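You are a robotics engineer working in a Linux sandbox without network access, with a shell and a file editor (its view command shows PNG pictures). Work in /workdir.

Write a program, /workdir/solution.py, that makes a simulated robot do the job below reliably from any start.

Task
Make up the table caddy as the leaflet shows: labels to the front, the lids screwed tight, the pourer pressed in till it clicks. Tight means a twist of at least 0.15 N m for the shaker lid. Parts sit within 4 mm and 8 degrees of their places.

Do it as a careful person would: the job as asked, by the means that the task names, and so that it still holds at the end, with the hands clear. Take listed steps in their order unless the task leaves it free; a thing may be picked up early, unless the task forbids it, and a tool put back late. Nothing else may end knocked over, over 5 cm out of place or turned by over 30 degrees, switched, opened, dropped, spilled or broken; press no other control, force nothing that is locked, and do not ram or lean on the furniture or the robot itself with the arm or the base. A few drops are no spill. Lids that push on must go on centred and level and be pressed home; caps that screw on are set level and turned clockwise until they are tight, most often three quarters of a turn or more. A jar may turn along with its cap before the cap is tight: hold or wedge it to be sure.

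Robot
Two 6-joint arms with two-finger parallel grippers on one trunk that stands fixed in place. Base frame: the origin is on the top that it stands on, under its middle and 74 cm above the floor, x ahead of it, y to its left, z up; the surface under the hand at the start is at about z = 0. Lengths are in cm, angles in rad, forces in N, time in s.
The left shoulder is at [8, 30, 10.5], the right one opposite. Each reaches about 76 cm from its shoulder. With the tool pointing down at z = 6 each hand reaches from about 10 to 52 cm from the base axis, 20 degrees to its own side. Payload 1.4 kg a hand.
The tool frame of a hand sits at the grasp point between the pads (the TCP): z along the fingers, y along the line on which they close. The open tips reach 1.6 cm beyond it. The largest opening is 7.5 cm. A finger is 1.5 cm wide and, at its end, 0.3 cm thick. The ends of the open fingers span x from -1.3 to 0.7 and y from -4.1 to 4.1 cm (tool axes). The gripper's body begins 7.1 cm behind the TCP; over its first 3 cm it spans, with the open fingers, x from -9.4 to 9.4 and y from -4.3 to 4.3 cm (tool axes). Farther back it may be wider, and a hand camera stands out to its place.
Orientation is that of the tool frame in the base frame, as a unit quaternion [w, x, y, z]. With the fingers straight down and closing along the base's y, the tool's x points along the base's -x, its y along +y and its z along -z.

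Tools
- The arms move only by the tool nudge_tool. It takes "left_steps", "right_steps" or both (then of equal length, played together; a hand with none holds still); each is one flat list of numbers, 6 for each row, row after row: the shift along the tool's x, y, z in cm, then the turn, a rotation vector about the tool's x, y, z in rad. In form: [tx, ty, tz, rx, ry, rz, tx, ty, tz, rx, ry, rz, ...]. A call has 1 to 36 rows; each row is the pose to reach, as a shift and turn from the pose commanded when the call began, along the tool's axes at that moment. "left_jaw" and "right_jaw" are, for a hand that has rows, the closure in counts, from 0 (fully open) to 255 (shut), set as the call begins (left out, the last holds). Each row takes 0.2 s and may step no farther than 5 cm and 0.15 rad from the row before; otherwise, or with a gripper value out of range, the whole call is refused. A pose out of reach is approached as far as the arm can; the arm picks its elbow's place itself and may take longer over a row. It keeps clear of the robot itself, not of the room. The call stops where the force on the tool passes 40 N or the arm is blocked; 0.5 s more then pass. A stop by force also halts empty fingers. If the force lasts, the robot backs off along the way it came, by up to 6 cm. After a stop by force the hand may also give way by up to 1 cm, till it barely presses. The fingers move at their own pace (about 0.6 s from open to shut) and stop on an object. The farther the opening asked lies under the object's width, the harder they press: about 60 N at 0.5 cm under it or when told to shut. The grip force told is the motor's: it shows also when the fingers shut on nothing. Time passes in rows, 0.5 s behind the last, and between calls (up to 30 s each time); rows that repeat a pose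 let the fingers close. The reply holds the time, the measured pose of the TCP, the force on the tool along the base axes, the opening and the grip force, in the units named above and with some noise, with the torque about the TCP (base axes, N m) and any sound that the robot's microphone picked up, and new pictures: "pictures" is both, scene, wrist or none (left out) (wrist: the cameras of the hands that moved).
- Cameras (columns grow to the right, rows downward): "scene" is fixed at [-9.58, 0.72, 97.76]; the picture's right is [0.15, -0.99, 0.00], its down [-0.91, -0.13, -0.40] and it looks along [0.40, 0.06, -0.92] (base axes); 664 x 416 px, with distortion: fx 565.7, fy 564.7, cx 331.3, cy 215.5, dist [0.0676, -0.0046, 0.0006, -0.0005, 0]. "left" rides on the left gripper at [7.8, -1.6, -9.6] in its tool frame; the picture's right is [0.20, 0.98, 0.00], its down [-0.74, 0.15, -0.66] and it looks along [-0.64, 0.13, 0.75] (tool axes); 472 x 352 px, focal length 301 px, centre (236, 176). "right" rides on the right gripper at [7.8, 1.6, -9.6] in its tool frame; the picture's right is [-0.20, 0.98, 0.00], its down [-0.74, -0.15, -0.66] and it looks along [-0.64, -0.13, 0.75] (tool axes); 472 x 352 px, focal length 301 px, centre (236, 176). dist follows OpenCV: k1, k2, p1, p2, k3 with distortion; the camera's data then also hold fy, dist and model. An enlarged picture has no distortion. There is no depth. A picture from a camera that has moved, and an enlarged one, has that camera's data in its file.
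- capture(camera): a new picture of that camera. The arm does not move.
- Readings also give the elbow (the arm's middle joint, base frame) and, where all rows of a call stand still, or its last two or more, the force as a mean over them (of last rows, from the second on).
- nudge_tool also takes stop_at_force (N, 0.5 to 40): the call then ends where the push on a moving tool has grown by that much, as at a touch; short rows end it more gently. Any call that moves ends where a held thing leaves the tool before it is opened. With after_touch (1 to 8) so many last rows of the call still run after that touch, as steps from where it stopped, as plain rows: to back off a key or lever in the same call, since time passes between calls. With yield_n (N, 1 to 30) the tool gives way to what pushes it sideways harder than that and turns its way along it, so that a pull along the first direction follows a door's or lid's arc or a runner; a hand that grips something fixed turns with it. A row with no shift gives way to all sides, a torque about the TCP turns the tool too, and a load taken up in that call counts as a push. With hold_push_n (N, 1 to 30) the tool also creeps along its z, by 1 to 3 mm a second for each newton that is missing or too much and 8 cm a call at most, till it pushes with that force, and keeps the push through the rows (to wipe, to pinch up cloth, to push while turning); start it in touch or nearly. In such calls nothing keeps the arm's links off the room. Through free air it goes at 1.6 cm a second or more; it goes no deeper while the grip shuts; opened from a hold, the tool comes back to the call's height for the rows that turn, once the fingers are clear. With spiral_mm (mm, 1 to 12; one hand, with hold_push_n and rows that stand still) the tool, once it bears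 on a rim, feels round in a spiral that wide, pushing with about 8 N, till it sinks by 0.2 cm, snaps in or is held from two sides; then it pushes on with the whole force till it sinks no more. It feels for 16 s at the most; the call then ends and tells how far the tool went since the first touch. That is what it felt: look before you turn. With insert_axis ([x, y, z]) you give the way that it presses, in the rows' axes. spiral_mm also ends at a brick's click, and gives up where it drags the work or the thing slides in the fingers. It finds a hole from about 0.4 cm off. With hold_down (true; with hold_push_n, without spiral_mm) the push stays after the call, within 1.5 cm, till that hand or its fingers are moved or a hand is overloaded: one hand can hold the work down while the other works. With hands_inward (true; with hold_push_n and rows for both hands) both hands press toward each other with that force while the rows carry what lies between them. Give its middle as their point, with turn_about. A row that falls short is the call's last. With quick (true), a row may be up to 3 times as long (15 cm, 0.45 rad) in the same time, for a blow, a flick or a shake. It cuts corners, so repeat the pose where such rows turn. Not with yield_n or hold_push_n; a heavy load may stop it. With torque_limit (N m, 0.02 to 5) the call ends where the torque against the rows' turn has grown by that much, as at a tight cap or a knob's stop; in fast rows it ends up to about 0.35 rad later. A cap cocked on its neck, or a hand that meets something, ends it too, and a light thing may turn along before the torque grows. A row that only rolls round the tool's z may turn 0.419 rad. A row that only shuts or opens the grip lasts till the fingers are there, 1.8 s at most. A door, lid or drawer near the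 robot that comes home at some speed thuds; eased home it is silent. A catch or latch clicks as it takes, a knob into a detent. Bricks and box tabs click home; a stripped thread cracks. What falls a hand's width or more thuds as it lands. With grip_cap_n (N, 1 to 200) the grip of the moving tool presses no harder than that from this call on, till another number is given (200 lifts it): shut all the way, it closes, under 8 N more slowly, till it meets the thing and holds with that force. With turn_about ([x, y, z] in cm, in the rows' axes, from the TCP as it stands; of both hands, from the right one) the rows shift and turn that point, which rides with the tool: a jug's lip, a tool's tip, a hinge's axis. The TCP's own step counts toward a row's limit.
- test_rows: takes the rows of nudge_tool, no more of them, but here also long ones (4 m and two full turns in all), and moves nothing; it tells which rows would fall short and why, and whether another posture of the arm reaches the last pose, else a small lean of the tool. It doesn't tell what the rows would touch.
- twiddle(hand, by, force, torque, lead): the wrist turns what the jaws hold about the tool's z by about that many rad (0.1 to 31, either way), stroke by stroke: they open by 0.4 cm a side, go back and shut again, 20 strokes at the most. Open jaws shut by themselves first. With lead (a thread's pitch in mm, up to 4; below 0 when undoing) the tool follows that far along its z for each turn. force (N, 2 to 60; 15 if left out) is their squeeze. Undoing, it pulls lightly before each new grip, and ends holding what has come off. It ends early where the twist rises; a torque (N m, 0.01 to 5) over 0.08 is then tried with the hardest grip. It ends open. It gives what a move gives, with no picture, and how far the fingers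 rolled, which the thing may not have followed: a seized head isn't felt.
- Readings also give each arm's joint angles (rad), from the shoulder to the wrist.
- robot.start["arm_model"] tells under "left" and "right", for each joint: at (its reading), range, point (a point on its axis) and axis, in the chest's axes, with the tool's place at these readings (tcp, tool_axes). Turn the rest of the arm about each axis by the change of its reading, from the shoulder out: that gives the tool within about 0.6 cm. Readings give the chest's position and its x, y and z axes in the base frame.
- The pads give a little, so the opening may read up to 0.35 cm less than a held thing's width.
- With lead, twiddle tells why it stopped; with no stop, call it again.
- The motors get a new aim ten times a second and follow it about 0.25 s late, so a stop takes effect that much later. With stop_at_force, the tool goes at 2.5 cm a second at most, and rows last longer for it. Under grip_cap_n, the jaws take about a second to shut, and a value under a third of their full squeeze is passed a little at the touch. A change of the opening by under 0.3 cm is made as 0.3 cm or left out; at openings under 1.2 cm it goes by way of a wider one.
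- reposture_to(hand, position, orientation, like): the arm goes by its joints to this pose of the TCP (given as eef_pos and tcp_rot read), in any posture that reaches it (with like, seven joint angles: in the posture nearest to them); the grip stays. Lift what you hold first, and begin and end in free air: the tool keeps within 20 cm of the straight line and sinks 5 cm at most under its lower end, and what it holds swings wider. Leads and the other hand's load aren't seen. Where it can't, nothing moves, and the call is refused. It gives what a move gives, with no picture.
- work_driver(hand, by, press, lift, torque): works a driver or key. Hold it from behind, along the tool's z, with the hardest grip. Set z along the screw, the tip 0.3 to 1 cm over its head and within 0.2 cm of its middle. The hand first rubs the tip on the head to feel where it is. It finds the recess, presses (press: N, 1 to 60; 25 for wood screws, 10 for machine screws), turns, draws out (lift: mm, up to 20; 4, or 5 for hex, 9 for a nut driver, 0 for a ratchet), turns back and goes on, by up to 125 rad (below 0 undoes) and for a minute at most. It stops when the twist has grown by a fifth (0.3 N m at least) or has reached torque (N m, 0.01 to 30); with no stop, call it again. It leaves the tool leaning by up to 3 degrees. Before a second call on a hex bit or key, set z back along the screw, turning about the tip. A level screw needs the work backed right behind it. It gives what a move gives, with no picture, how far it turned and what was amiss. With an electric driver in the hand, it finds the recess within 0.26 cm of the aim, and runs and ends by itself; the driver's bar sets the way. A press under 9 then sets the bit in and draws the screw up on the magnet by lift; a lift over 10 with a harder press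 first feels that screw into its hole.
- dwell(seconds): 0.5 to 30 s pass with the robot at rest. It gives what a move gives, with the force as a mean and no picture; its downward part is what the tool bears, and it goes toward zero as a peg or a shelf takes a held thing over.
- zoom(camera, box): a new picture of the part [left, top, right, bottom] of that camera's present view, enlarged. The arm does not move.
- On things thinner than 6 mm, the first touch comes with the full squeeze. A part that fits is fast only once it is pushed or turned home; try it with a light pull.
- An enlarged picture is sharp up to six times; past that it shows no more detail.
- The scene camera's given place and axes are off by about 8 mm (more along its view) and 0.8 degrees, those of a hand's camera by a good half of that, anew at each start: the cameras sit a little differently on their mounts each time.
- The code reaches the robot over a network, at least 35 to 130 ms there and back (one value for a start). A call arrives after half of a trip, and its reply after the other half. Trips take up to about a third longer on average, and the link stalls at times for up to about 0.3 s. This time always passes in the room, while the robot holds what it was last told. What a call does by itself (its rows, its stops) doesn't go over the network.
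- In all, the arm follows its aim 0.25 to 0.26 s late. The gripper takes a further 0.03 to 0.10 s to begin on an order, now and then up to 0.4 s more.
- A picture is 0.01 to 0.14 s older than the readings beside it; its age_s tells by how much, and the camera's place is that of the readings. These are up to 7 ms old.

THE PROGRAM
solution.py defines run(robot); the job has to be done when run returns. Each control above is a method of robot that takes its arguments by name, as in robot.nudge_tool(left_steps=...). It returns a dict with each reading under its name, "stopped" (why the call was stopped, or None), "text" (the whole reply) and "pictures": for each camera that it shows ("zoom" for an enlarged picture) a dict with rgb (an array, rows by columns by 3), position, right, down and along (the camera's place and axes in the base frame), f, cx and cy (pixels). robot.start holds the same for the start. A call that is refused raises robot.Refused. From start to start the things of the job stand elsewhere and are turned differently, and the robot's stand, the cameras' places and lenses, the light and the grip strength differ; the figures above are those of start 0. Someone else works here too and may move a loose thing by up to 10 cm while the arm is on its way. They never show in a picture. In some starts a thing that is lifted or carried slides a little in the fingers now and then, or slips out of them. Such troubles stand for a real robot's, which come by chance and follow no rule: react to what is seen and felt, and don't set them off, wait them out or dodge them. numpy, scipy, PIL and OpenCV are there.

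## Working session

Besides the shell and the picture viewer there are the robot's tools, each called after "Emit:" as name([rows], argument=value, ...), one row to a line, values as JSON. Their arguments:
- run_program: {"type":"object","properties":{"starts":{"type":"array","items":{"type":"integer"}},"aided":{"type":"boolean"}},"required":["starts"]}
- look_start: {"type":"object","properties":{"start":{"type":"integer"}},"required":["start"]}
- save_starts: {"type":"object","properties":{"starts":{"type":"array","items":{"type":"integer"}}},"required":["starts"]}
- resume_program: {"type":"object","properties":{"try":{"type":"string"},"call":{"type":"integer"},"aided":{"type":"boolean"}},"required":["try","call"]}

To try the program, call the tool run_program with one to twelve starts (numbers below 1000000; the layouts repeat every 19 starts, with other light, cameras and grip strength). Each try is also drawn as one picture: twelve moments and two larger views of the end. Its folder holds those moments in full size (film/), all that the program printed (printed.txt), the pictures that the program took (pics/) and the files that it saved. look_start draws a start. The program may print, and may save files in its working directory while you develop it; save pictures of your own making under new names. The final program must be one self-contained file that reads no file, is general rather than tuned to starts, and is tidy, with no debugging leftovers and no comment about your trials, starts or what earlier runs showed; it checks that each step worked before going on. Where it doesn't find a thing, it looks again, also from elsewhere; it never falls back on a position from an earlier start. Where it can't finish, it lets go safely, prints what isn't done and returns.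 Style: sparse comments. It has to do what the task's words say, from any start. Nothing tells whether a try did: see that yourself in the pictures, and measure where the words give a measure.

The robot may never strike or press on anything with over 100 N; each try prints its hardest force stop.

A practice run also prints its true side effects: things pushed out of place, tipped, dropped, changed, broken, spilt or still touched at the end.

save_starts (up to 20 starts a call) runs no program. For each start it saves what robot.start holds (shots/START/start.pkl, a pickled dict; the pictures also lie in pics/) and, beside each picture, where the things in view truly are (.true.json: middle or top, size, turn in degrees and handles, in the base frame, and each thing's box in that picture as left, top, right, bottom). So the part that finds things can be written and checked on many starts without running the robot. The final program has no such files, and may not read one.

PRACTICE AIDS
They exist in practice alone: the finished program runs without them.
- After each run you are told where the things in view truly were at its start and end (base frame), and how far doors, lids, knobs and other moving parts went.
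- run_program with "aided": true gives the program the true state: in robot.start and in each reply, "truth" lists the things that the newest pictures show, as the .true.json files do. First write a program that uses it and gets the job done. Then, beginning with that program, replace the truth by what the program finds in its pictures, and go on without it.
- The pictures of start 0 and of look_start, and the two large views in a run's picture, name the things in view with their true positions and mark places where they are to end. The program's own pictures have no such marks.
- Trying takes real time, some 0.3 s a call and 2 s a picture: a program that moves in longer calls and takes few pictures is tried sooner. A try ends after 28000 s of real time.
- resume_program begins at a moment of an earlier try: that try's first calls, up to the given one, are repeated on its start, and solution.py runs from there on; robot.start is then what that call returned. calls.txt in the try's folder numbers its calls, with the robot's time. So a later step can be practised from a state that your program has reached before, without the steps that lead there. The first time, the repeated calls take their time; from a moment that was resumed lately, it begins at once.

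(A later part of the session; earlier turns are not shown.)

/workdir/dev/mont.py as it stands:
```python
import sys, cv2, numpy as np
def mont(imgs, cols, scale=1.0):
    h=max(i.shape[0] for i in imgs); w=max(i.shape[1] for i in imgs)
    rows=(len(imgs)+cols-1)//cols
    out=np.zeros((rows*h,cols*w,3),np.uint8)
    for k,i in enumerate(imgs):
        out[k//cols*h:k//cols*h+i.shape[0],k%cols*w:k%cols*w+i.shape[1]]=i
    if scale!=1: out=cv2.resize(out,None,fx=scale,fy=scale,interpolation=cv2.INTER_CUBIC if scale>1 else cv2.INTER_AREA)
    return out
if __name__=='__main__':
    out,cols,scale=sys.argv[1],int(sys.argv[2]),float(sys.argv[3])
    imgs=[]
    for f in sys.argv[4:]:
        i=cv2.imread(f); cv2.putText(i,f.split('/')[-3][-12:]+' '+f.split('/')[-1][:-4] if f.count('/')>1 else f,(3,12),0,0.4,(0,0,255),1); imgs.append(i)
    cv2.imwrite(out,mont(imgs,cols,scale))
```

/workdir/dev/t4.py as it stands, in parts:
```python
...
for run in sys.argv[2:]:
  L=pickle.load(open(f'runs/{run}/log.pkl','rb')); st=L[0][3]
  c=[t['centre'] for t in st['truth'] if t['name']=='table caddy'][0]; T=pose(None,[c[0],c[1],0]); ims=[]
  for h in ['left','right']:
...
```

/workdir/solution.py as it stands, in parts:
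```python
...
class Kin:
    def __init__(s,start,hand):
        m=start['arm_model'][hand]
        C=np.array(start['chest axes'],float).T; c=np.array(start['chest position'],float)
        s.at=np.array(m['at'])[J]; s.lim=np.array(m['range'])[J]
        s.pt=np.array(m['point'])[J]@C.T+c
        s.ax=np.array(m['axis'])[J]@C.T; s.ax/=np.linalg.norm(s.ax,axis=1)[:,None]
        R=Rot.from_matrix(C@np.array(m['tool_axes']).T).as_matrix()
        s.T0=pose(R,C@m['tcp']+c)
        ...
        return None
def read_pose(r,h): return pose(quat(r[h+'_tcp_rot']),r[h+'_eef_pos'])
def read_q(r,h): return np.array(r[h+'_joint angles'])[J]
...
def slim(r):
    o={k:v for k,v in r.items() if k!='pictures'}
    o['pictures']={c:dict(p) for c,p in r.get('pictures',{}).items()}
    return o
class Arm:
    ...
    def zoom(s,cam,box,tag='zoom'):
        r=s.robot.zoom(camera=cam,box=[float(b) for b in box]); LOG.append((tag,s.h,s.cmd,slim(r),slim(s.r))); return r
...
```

View /workdir/v/a.png

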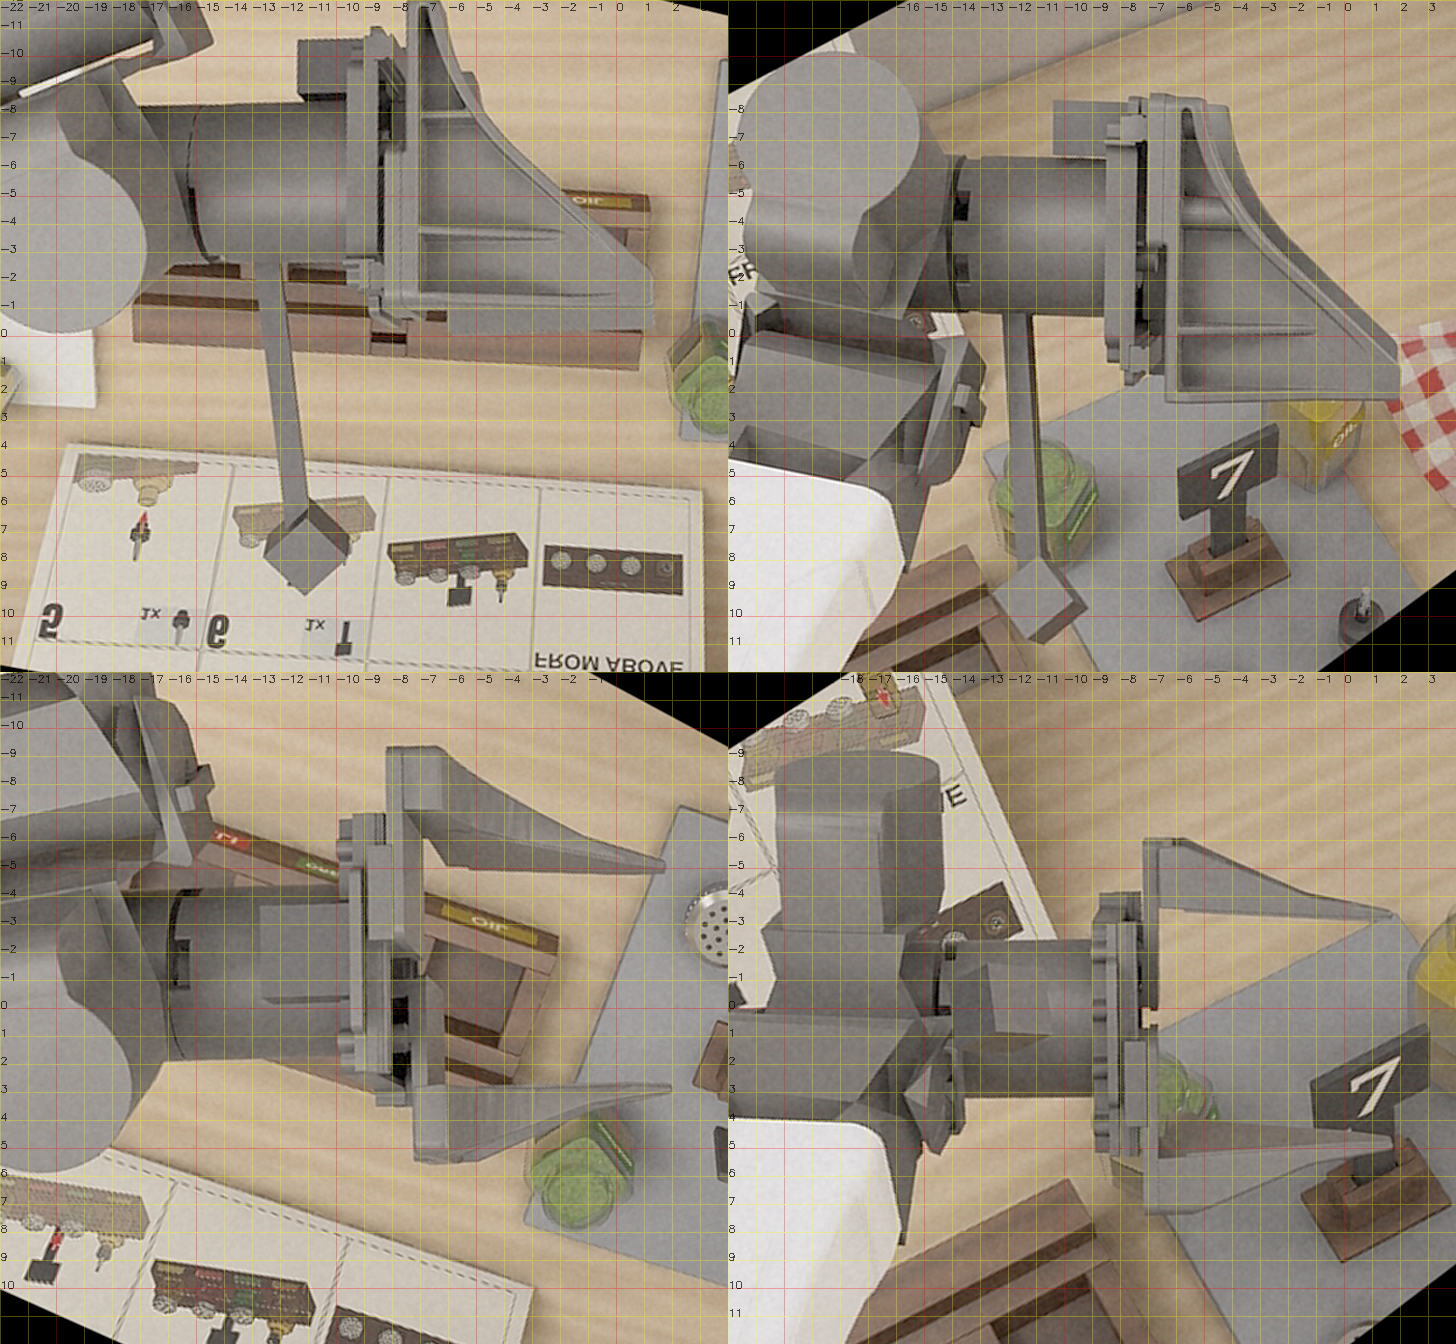

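```bash
cd /workdir
mkdir -p src; cat > src/a_geom.py <<'E'
"""Makes up the table caddy with two arms, guided by their hand cameras. Lengths in cm, angles in rad."""
import itertools
from dataclasses import dataclass, field

import cv2
import numpy as np
from scipy.spatial.transform import Rotation

UP = np.array([0.0, 0.0, 1.0])
norm = np.linalg.norm


class Trouble(Exception):
    """A step did not work; it may be tried afresh."""


# ---------------------------------------------------------------- poses

def pose(R=None, p=(0.0, 0.0, 0.0)):
    R, p = np.eye(3) if R is None else np.asarray(R), np.asarray(p, float)
    T = np.zeros(np.broadcast_shapes(R.shape[:-2], p.shape[:-1]) + (4, 4))
    T[..., :3, :3], T[..., :3, 3], T[..., 3, 3] = R, p, 1.0
    return T


def shift(p):
    return pose(None, p)


def inv(T):
    Rt = np.swapaxes(T[..., :3, :3], -1, -2)
    return pose(Rt, -(Rt @ T[..., :3, 3:])[..., 0])


def rot(axis, angle):
    angle = np.asarray(angle, float)
    R = np.zeros(angle.shape + (3, 3))
    j, k = (axis + 1) % 3, (axis + 2) % 3
    R[..., axis, axis] = 1.0
    R[..., j, j] = R[..., k, k] = np.cos(angle)
    R[..., k, j], R[..., j, k] = np.sin(angle), -np.sin(angle)
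    return R


def spin(axis, angle):
    return pose(rot(axis, angle))


def twist(x):
    """Pose from a shift and a rotation vector."""
    x = np.asarray(x, float)
    R = Rotation.from_rotvec(x[..., 3:].reshape(-1, 3)).as_matrix()
    return pose(R.reshape(x.shape[:-1] + (3, 3)), x[..., :3])


def untwist(T):
    w = Rotation.from_matrix(T[..., :3, :3].reshape(-1, 3, 3)).as_rotvec()
    return np.concatenate([T[..., :3, 3], w.reshape(T.shape[:-2] + (3,))], -1)


def apply(T, P):
    """Points P (n, 3) or (3,) carried by one pose or by a stack of poses."""
    P = np.asarray(P, float)
    if P.ndim == 1:
        return T[..., :3, :3] @ P + T[..., :3, 3]
    return P @ np.swapaxes(T[..., :3, :3], -1, -2) + T[..., None, :3, 3]


def unit(v):
    return v / (norm(v, axis=-1, keepdims=True) + 1e-12)


def apart(A, B):
    """Distance and angle between two poses."""
    x = untwist(inv(A) @ B)
    return norm(x[..., :3], axis=-1), norm(x[..., 3:], axis=-1)


def between(A, B, fractions):
    return A @ twist(np.outer(fractions, untwist(inv(A) @ B)))


def grid(*axes):
    return np.array(list(itertools.product(*axes)), float)


def wrap(angle, period=2 * np.pi):
    return (angle + period / 2) % period - period / 2


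# ---------------------------------------------------------------- kinematics

SIDES = {"left": 1.0, "right": -1.0}
AXES = (2, 1, 1, 1, 0, 2)
LINKS = np.array([[0, 0, 0], [2, 0, 10.5], [0, 0, 26.4], [24.5, 0, 6], [0, 0, -7.4], [0, 0, 0]], float)
FLANGE = pose(np.diag([-1.0, 1.0, -1.0]), (-4.4, 0.0, -16.63))
LOWER = np.array([-2.2, -1.45, -1.15, -3.05, -1.45, -2.03])
UPPER = np.array([2.2, 2.0, 1.42, -0.05, 1.45, 2.03])


def forward(q):
    """Tool pose, joint points and joint axes in the frame of the arm's foot."""
    R = np.broadcast_to(np.eye(3), q.shape[:-1] + (3, 3))
    p, points, axes = np.zeros(q.shape[:-1] + (3,)), [], []
    for i in range(6):
        p = p + R @ LINKS[i]
        points.append(p)
        axes.append(R[..., AXES[i]])
        R = R @ rot(AXES[i], q[..., i])
    return pose(R, p) @ FLANGE, np.stack(points, -2), np.stack(axes, -2)


def backward(T):
    """Elbow-up joint angles for a tool pose; NaN where it is out of reach."""
    W = T @ inv(FLANGE)
    p = W[..., :3, 3]
    turn = np.arctan2(p[..., 1], p[..., 0])
    N = rot(2, -turn) @ W[..., :3, :3]
    pitch = np.arctan2(N[..., 0, 2], N[..., 2, 2])
    r = np.hypot(p[..., 0], p[..., 1]) - LINKS[4, 2] * np.sin(pitch) - LINKS[1, 0]
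    z = p[..., 2] - LINKS[4, 2] * np.cos(pitch) - LINKS[1, 2]
    upper, fore = norm(LINKS[2]), norm(LINKS[3])
    with np.errstate(invalid="ignore"):
        bend = np.arccos((r * r + z * z - upper ** 2 - fore ** 2) / (2 * upper * fore))
    shoulder = np.arctan2(r, z) - np.arctan2(fore * np.sin(bend), upper + fore * np.cos(bend))
    elbow = bend - np.arctan2(LINKS[3, 0], LINKS[3, 2])
    return np.stack([turn, shoulder, elbow, pitch - shoulder - elbow,
                     -np.arcsin(np.clip(N[..., 1, 2], -1, 1)), np.arctan2(N[..., 1, 0], N[..., 1, 1])], -1)


def gravity_torques(q):
    T, p, axes = forward(q)
    centres = np.stack([p[..., 1, :], (p[..., 1, :] + p[..., 2, :]) / 2, (p[..., 2, :] + p[..., 3, :]) / 2,
                        p[..., 4, :], p[..., 5, :], apply(T, (-4.0, 0.0, -10.0))], -2)
    weight = 0.0981 * np.array([0.2, 1.47, 1.0, 0.47, 0.4, 0.9])[:, None]
    beyond = np.cumsum((weight * centres)[..., ::-1, :], -2)[..., ::-1, :] - np.cumsum(weight[::-1], 0)[::-1] * p
    return (np.cross(beyond, -UP) * axes).sum(-1)


def room_to_limits(q):
    return np.nan_to_num(np.minimum(q - LOWER, UPPER - q).min(-1), nan=-1.0)


def hand_spheres(side, opening):
    """Spheres (x, y, z, radius) that fill the fingers, the gripper's body and the camera, in the tool frame."""
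    profile = [(1.45, -0.8, 0.3), (0.7, -1.5, 0.4), (0.0, -2.1, 0.5), (-1.0, -3.0, 0.7), (-2.0, -4.0, 1.0),
               (-3.0, -5.1, 1.35), (-4.0, -6.3, 1.7), (-5.0, -8.0, 2.15), (-6.3, -10.3, 2.7)]
    out = []
    for z, back, thick in profile:
        r = thick / 2
        for x in np.linspace(back + r, 0.75 - r, int((0.75 - back) / (0.9 + r)) + 2):
            out += [(x, s * (opening / 2 + r), z, r) for s in (-1, 1)]
    out += [(x, y, -7.9, 1.35) for x in (-8.9, -6.7, -4.4, -2.3, -0.5) for y in (-3.4, -1.1, 1.1, 3.4)]
    out += [(-4.4, 0, -11, 3.3), (-4.4, 0, -14, 3.3), (-8.4, 0, -10.3, 1.8), (8.5, -1.7 * side, -10.5, 2.2)]
    out += [(x, -0.17 * (x + 1.5) * side, -11.8 + 0.1 * x, 0.9) for x in (0.0, 1.7, 3.4, 5.1)]
    return np.array(out)
E
cat > dev/gather.py <<'E'
import pickle
LOG=[]
def slim(r):
    o={k:v for k,v in r.items() if k not in('pictures','text')}
    o['pictures']={c:dict(p) for c,p in r.get('pictures',{}).items()}
    return o
def quat(q): return Rotation.from_quat([q[1],q[2],q[3],q[0]]).as_matrix()
def read_pose(r,h): return pose(quat(r[h+'_tcp_rot']),r[h+'_eef_pos'])
def cam_pose(p): return pose(Rotation.from_matrix(np.c_[p['right'],p['down'],p['along']]).as_matrix(),p['position'])
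class A:
    def __init__(s,robot,h):
        s.robot=robot; s.h=h; s.base=shift([6,30*SIDES[h],0]); s.cmd=read_pose(robot.start,h); s.q=backward(inv(s.base)@s.cmd); s.r=robot.start
        s.mount=inv(s.cmd)@cam_pose(robot.start['pictures'][h]); s.path=[s.q]
    def fk(s,q): return s.base@forward(q)[0]
    def rows(s,Ts,**kw):
        for i in range(0,len(Ts),36):
            ch=np.array(Ts[i:i+36]); rows=untwist(inv(s.cmd)@ch).ravel().tolist()
            s.r=s.robot.nudge_tool(**{s.h+'_steps':rows},**kw); s.cmd=ch[-1]
            if s.r['stopped']: print('STOP',s.r['stopped'])
    def goq(s,q,**kw):
        n=2; q=np.array(q,float)
        while True:
            Q=s.q+(q-s.q)*np.linspace(0,1,n+1)[:,None]; Ts=s.fk(Q); d,a=apart(Ts[:-1],Ts[1:])
            if d.max()<3.5 and a.max()<0.14: break
            n+=1
        s.rows(list(Ts[1:])+[Ts[-1]],**kw); s.q=q; s.path.append(q)
    def shot(s,tag,box=None):
        r=s.robot.capture(camera=s.h) if box is None else s.robot.zoom(camera=s.h,box=[float(b) for b in box])
        p=list(r['pictures'].values())[0]; LOG.append(dict(tag=tag,h=s.h,pic=dict(p),r=slim(s.r),path=list(s.path),truth=r.get('truth'))); return p
def run(robot):
    st=robot.start; LOG.append(slim(st)); rng=np.random.default_rng(int(abs(st['pictures']['scene']['position'][0])*100))
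    arms={h:A(robot,h) for h in SIDES}
    for h,a in arms.items():
        for z,p in((14.5,0),(18,-.15),(22,-.3),(26,-.45)):
            T=a.cmd.copy() if z==14.5 else T; p0=a.cmd[:3,3]; yaw=a.q[0]
            if z==14.5: R0=a.cmd[:3,:3]
            for pp in np.arange(p,-1,-.03):
                T=pose(rot(2,yaw)@rot(1,pp)@rot(2,-yaw)@R0,[p0[0],p0[1],z]); q=backward(inv(a.base)@T)
                if room_to_limits(q)>0: break
            a.goq(q)
        a.park=np.array([0.9*SIDES[h],-0.5,0.0,-0.25,0,0]); a.goq(a.park,**{h+'_jaw':255})
    things=[]
    def note(tr):
        for t in tr or []:
            if not any(t['name']==u['name'] and norm(np.subtract(t['centre'],u['centre']))<1 for u in things): things.append(t)
    note(st['truth']); r=robot.capture(camera='scene'); note(r['truth']); LOG.append(dict(tag='scene',pic=dict(r['pictures']['scene']),truth=r['truth']))
    c=np.array([t['centre'] for t in things if t['name']=='table caddy'][0])
    for h,a in arms.items():
        sd=SIDES[h]; S=hand_spheres(sd,0.0)[::3]
        Q=rng.uniform([-1.5,-0.8,-0.9,-1.6,-1.2,-2],[1.5,1.1,0.9,-0.06,1.2,2],(150000,6)); T=a.fk(Q); p=T[:,:3,3]
        k=(p[:,2]>9)&(p[:,2]<36)&(p[:,0]>14)&(p[:,0]<46)&(p[:,1]*sd>-14)&(T[:,2,2]<-0.55); Q=Q[k];T=T[k]
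        def safe(Q):
            T=a.fk(Q); W=apply(T,S[:,:3]); low=W[...,2]-S[:,3]
            mid=(np.abs(W[...,1]-c[1])<12)&(W[...,0]<c[0]+4)
            return ((low>np.where(mid,9,18))&((W[...,0]+S[:,3]<45+0.3*(low-5))|(low>30))&(W[...,0]>9)).all(-1)
        k=safe(Q); Q=Q[k];T=T[k]; C=T@a.mount; Ci=inv(C)
        def vis(P,m=8):
            X=apply(Ci,P); uv=X[...,:2]/np.maximum(X[...,2:],.1)*301+[236,176]
            return (X[...,2]>1)&(uv[...,0]>m)&(uv[...,0]<472-m)&(uv[...,1]>m)&(uv[...,1]<300)&((uv[...,1]<100)|(np.abs(uv[...,0]-236)>20+(uv[...,1]-100)*0.6)),norm(X,axis=-1),uv
        todo=[]
        v,d,_=vis(c*[1,1,0]+grid([-5,5],[-14,-5,5,14],[3])); good=np.where((v.mean(1)>0.7)&(d.mean(1)<38))[0]; sel=[good[0]]
        for _ in range(11):
            dd=np.min([norm((Q[good]-Q[j])*[1,1,1,1.5,1.5,.6],axis=1) for j in sel],0); sel.append(good[dd.argmax()])
        todo+=[('cal',i,None) for i in sel[1:]]
        G=grid(np.arange(14,62,4),c[1]+sd*np.arange(12,58,4),[3]); v,d,_=vis(G); el=(C[:,None,2,3]-3)/d; cov=np.zeros(len(G)); w=v*(d<52)*(el>0.5)*np.minimum(1,35/d)
        for _ in range(5):
            i=(w*0.4**cov).sum(1).argmax(); cov+=w[i]>0; todo.append(('survey',i,None))
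        for t in things:
            if t['name'] in('napkin','table caddy','caddy leaflet','sign rest') or 'board' in t['name'] or 'size' not in t or t['centre'][2]<0 or (t['centre'][1]-c[1])*sd<0: continue
            R=max(t['size'])/2; P=np.array(t['centre'])+grid([-1,1],[-1,1],[-1,1])*R*0.55; v,d,uv=vis(P); good=np.where(v.all(1)&(d.mean(1)<max(30,np.percentile(d.mean(1)[v.all(1)],5))))[0]; sel=[]
            dirs=unit(C[good,:3,3]-t['centre'])
            for j in range(1 if 'lid' in t['name'] else 2):
                sc=-d[good].mean(1)/25+rng.normal(size=len(good))*.1+(norm(dirs-sel[0],axis=1) if sel else 0); i=sc.argmax(); sel.append(dirs[i]); i=good[i]
                m=uv[i].mean(0); hw=R*1.35/d[i].mean()*301+24; todo.append((t['name'],i,np.clip([m[0]-hw,m[1]-hw,m[0]+hw,m[1]+hw],0,[472,352,472,352])))
        def link(q0,q1): return safe(q0+(q1-q0)*np.linspace(0,1,25)[:,None]).all()
        def goto(q):
            if not link(a.q,q):
                for j in np.argsort(norm(Q-a.q,axis=1)+norm(Q-q,axis=1)-T[:,2,3]*0.1)[:400]:
                    if link(a.q,Q[j]) and link(Q[j],q): a.goq(Q[j]); break
                else: print('no path'); return False
            a.goq(q); return True
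        a.goq([0.2*sd,-0.4,0.0,-0.25,0,0]); fing=False
        while todo:
            j=int(np.argmin([norm(Q[i]-a.q) for _,i,_ in todo])); tag,i,box=todo.pop(j)
            if not goto(Q[i]): continue
            a.shot(tag)
            if box is not None: a.shot('zoom '+tag,box)
        goto(np.array([0.2*sd,-0.4,0.0,-0.25,0,0]))
        a.goq([-0.35*sd,-0.45,0.4,-0.1,0.6*sd,1.5*sd])
        for jaw in (0,90,170,255):
            a.rows([a.cmd]*4,**{h+'_jaw':jaw}); a.shot('finger')
        a.goq(a.park)
    for e in LOG[1:]: note(e.get('truth'))
    LOG[0]['things']=things
    pickle.dump(LOG,open('log.pkl','wb'))
E
cat src/a_geom.py dev/gather.py > solution.py
python3 - <<'E'
import sys; sys.path.insert(0,'src')
from a_geom import *
for q in ([-0.35,-0.45,0.4,-0.1,0.6,1.5],[0.2,-0.4,0.0,-0.25,0,0],[0.9,-0.5,0.0,-0.25,0,0]):
    T=shift([6,30,0])@forward(np.array(q))[0]; print(T[:3,3].round(1),apply(T,[7.8,-1.6,-9.6]).round(1),(T[:3,:3]@[-.64,.13,.75]).round(2))
E
```

```text
[24.8 29.3 18.1] [21.2 17.9 21.7] [ 0.29  0.92 -0.26]
[28.5 34.6 28.1] [17.1 30.6 31. ] [ 0.92  0.32 -0.21]
[19.1 46.5 30.1] [12.8 36.  31.8] [ 0.51  0.85 -0.11]
```

```bash
cd /workdir; python3 - <<'E'
import sys; sys.path.insert(0,'src')
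from a_geom import *
for sd in (1,-1):
  for q in ([-0.1*sd,-0.3,0.05,-0.07,-0.6*sd,1.5*sd],[-0.3*sd,-0.2,-0.05,-0.07,-0.6*sd,1.7*sd]):
    T=shift([6,30*sd,0])@forward(np.array(q))[0]; print(T[:3,3].round(1),apply(T,[7.8,-1.6*sd,-9.6]).round(1),(T[:3,:3]@[-.64,.13*sd,.75]).round(2))
E
sed -i 's/\[-0.35\*sd,-0.45,0.4,-0.1,0.6\*sd,1.5\*sd\]/[-0.1*sd,-0.3,0.05,-0.07,-0.6*sd,1.5*sd]/' dev/gather.py; cat src/a_geom.py dev/gather.py > solution.py
```

```text
[26.6 14.9 29.8] [23.6 14.1 41.9] [ 0.24  0.09 -0.96]
[26.4 10.1 30.7] [24.9  9.7 43.1] [ 0.12  0.05 -0.99]
[ 26.6 -14.9  29.8] [ 23.6 -14.1  41.9] [ 0.24 -0.09 -0.96]
[ 26.4 -10.1  30.7] [24.9 -9.7 43.1] [ 0.12 -0.05 -0.99]
```

Emit:
run_program(starts=[18,13], aided=true)

```text
start 18: the program ran to its end; ended at 196 s after 157 calls; force stops 0; side effects: none; picture: runs/006_start18/film.png
truly, at the start (base frame, cm): cheese shaker middle [48.5, 27.8, 4.9], turned -111.0 degrees; chilli shaker middle [40.8, 46.5, 4.7], turned -42.0 degrees; oregano shaker middle [42.2, -13.5, 4.9], turned 33.0 degrees; oil cruet middle [57.1, -23.2, 3.0], turned 89.0 degrees; table number sign middle [34.6, -20.2, 8.4], turned -88.0 degrees; shaker lid middle [30.2, 31.4, 1.7], turned -88.0 degrees; shaker lid middle [31.5, 43.5, 1.7], turned -147.0 degrees; shaker lid middle [27.0, -16.0, 1.7], turned -88.0 degrees; oil pourer middle [26.5, -23.1, 2.0], turned -80.0 degrees; sign rest middle [34.6, -20.2, 2.6], turned -88.0 degrees; grey parts board middle [35.1, -20.2, 1.1], turned -88.0 degrees; white parts board middle [36.0, 35.9, 0.4], turned -88.0 degrees; napkin middle [36.2, -47.1, 1.6], its own corners [[40.2, -50.3, 0.1], [35.0, -56.2, 1.6], [25.8, -44.1, 0.1], [46.0, -34.5, 0.1]], 34%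 lying open; table caddy middle [37.7, 8.0, 2.5], turned -90.0 degrees; caddy leaflet middle [63.2, 8.0, 13.3], turned -90.0 degrees
truly, at the end (base frame, cm): cheese shaker middle [48.5, 27.8, 4.9], turned -111.0 degrees; chilli shaker middle [40.8, 46.5, 4.7], turned -42.0 degrees; oregano shaker middle [42.2, -13.5, 4.9], turned 33.0 degrees; oil cruet middle [57.1, -23.2, 3.0], turned 89.0 degrees; table number sign middle [34.6, -20.2, 8.4], turned -88.0 degrees; shaker lid middle [31.5, 43.5, 1.7], turned -147.0 degrees; shaker lid middle [27.0, -16.0, 1.7], turned -88.0 degrees; oil pourer middle [26.5, -23.1, 2.0], turned -80.0 degrees; napkin middle [36.2, -47.1, 1.6], its own corners [[40.2, -50.3, 0.1], [35.0, -56.2, 1.6], [25.8, -44.1, 0.1], [46.0, -34.5, 0.1]], 34% lying open; white parts board middle [36.0, 35.9, 0.4], turned -88.0 degrees; sign rest middle [34.6, -20.2, 2.6], turned -88.0 degrees; grey parts board middle [35.1, -20.2, 1.1], turned -88.0 degrees

start 13: the program ran to its end; ended at 188 s after 152 calls; force stops 0; side effects: none; picture: runs/006_start13/film.png
truly, at the start (base frame, cm): cheese shaker middle [47.4, 42.0, 4.9], turned -7.0 degrees; chilli shaker middle [43.3, 54.9, 4.9], turned -113.0 degrees; oregano shaker middle [49.6, 2.1, 2.3], turned -89.0 degrees; oil cruet middle [30.7, -18.8, 7.1], turned -10.0 degrees; table number sign middle [32.6, -10.4, 8.4], turned -98.0 degrees; shaker lid middle [30.7, 41.8, 1.7], turned -90.0 degrees; shaker lid middle [30.7, 50.2, 1.7], turned -90.0 degrees; shaker lid middle [26.6, -4.4, 1.7], turned 116.0 degrees; oil pourer middle [23.4, -12.4, 2.0], turned -21.0 degrees; napkin middle [36.2, -37.1, 1.6], its own corners [[40.2, -40.3, 0.1], [35.0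, -46.2, 1.6], [25.8, -34.1, 0.1], [46.0, -24.5, 0.1]], 34% lying open; white parts board middle [36.7, 46.0, 0.4], turned -90.0 degrees; sign rest middle [32.6, -10.4, 2.6], turned -98.0 degrees; grey parts board middle [33.1, -10.4, 1.1], turned -98.0 degrees; table caddy middle [37.7, 18.0, 2.5], turned -90.0 degrees
truly, at the end (base frame, cm): cheese shaker middle [47.4, 42.0, 4.9], turned -7.0 degrees; chilli shaker middle [43.3, 54.9, 4.9], turned -113.0 degrees; oregano shaker middle [49.6, 2.1, 2.3], turned -89.0 degrees; oil cruet middle [30.7, -18.8, 7.1], turned -10.0 degrees; table number sign middle [32.6, -10.4, 8.4], turned -98.0 degrees; shaker lid middle [30.7, 41.8, 1.7], turned -90.0 degrees; shaker lid middle [30.7, 50.2, 1.7], turned -90.0 degrees; shaker lid middle [26.6, -4.4, 1.7], turned 116.0 degrees; oil pourer middle [23.4, -12.4, 2.0], turned -21.0 degrees; napkin middle [36.2, -37.1, 1.6], its own corners [[40.2, -40.3, 0.1], [35.0, -46.2, 1.6], [25.8, -34.1, 0.1], [46.0, -24.5, 0.1]], 34% lying open; white parts board middle [36.7, 46.0, 0.4], turned -90.0 degrees; table caddy middle [37.7, 18.0, 2.5], turned -90.0 degrees
```

```bash
cd /workdir; cat > dev/show.py <<'E'
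import sys,pickle,cv2,numpy as np; sys.path.insert(0,'dev')
from mont import mont
# show.py out cols scale pattern runs...
ims=[]
for run in sys.argv[5:]:
    L=pickle.load(open(f'runs/{run}/log.pkl','rb'))
    for i,e in enumerate(L):
        if i and any(e['tag'].startswith(p) for p in sys.argv[4].split(',')):
            im=e['pic']['rgb'][:,:,::-1].copy(); cv2.putText(im,f"{run[-7:]} {i} {e['tag']} f{e['pic']['f']:.0f}",(3,12),0,.45,(0,0,255)); ims.append(im)
cv2.imwrite(sys.argv[1],mont(ims,int(sys.argv[2]),float(sys.argv[3])))
E
python3 dev/show.py v/a.png 4 1 zoom 006_start18; python3 dev/show.py v/b.png 4 0.8 survey 006_start18
```

```text
(no output)
```

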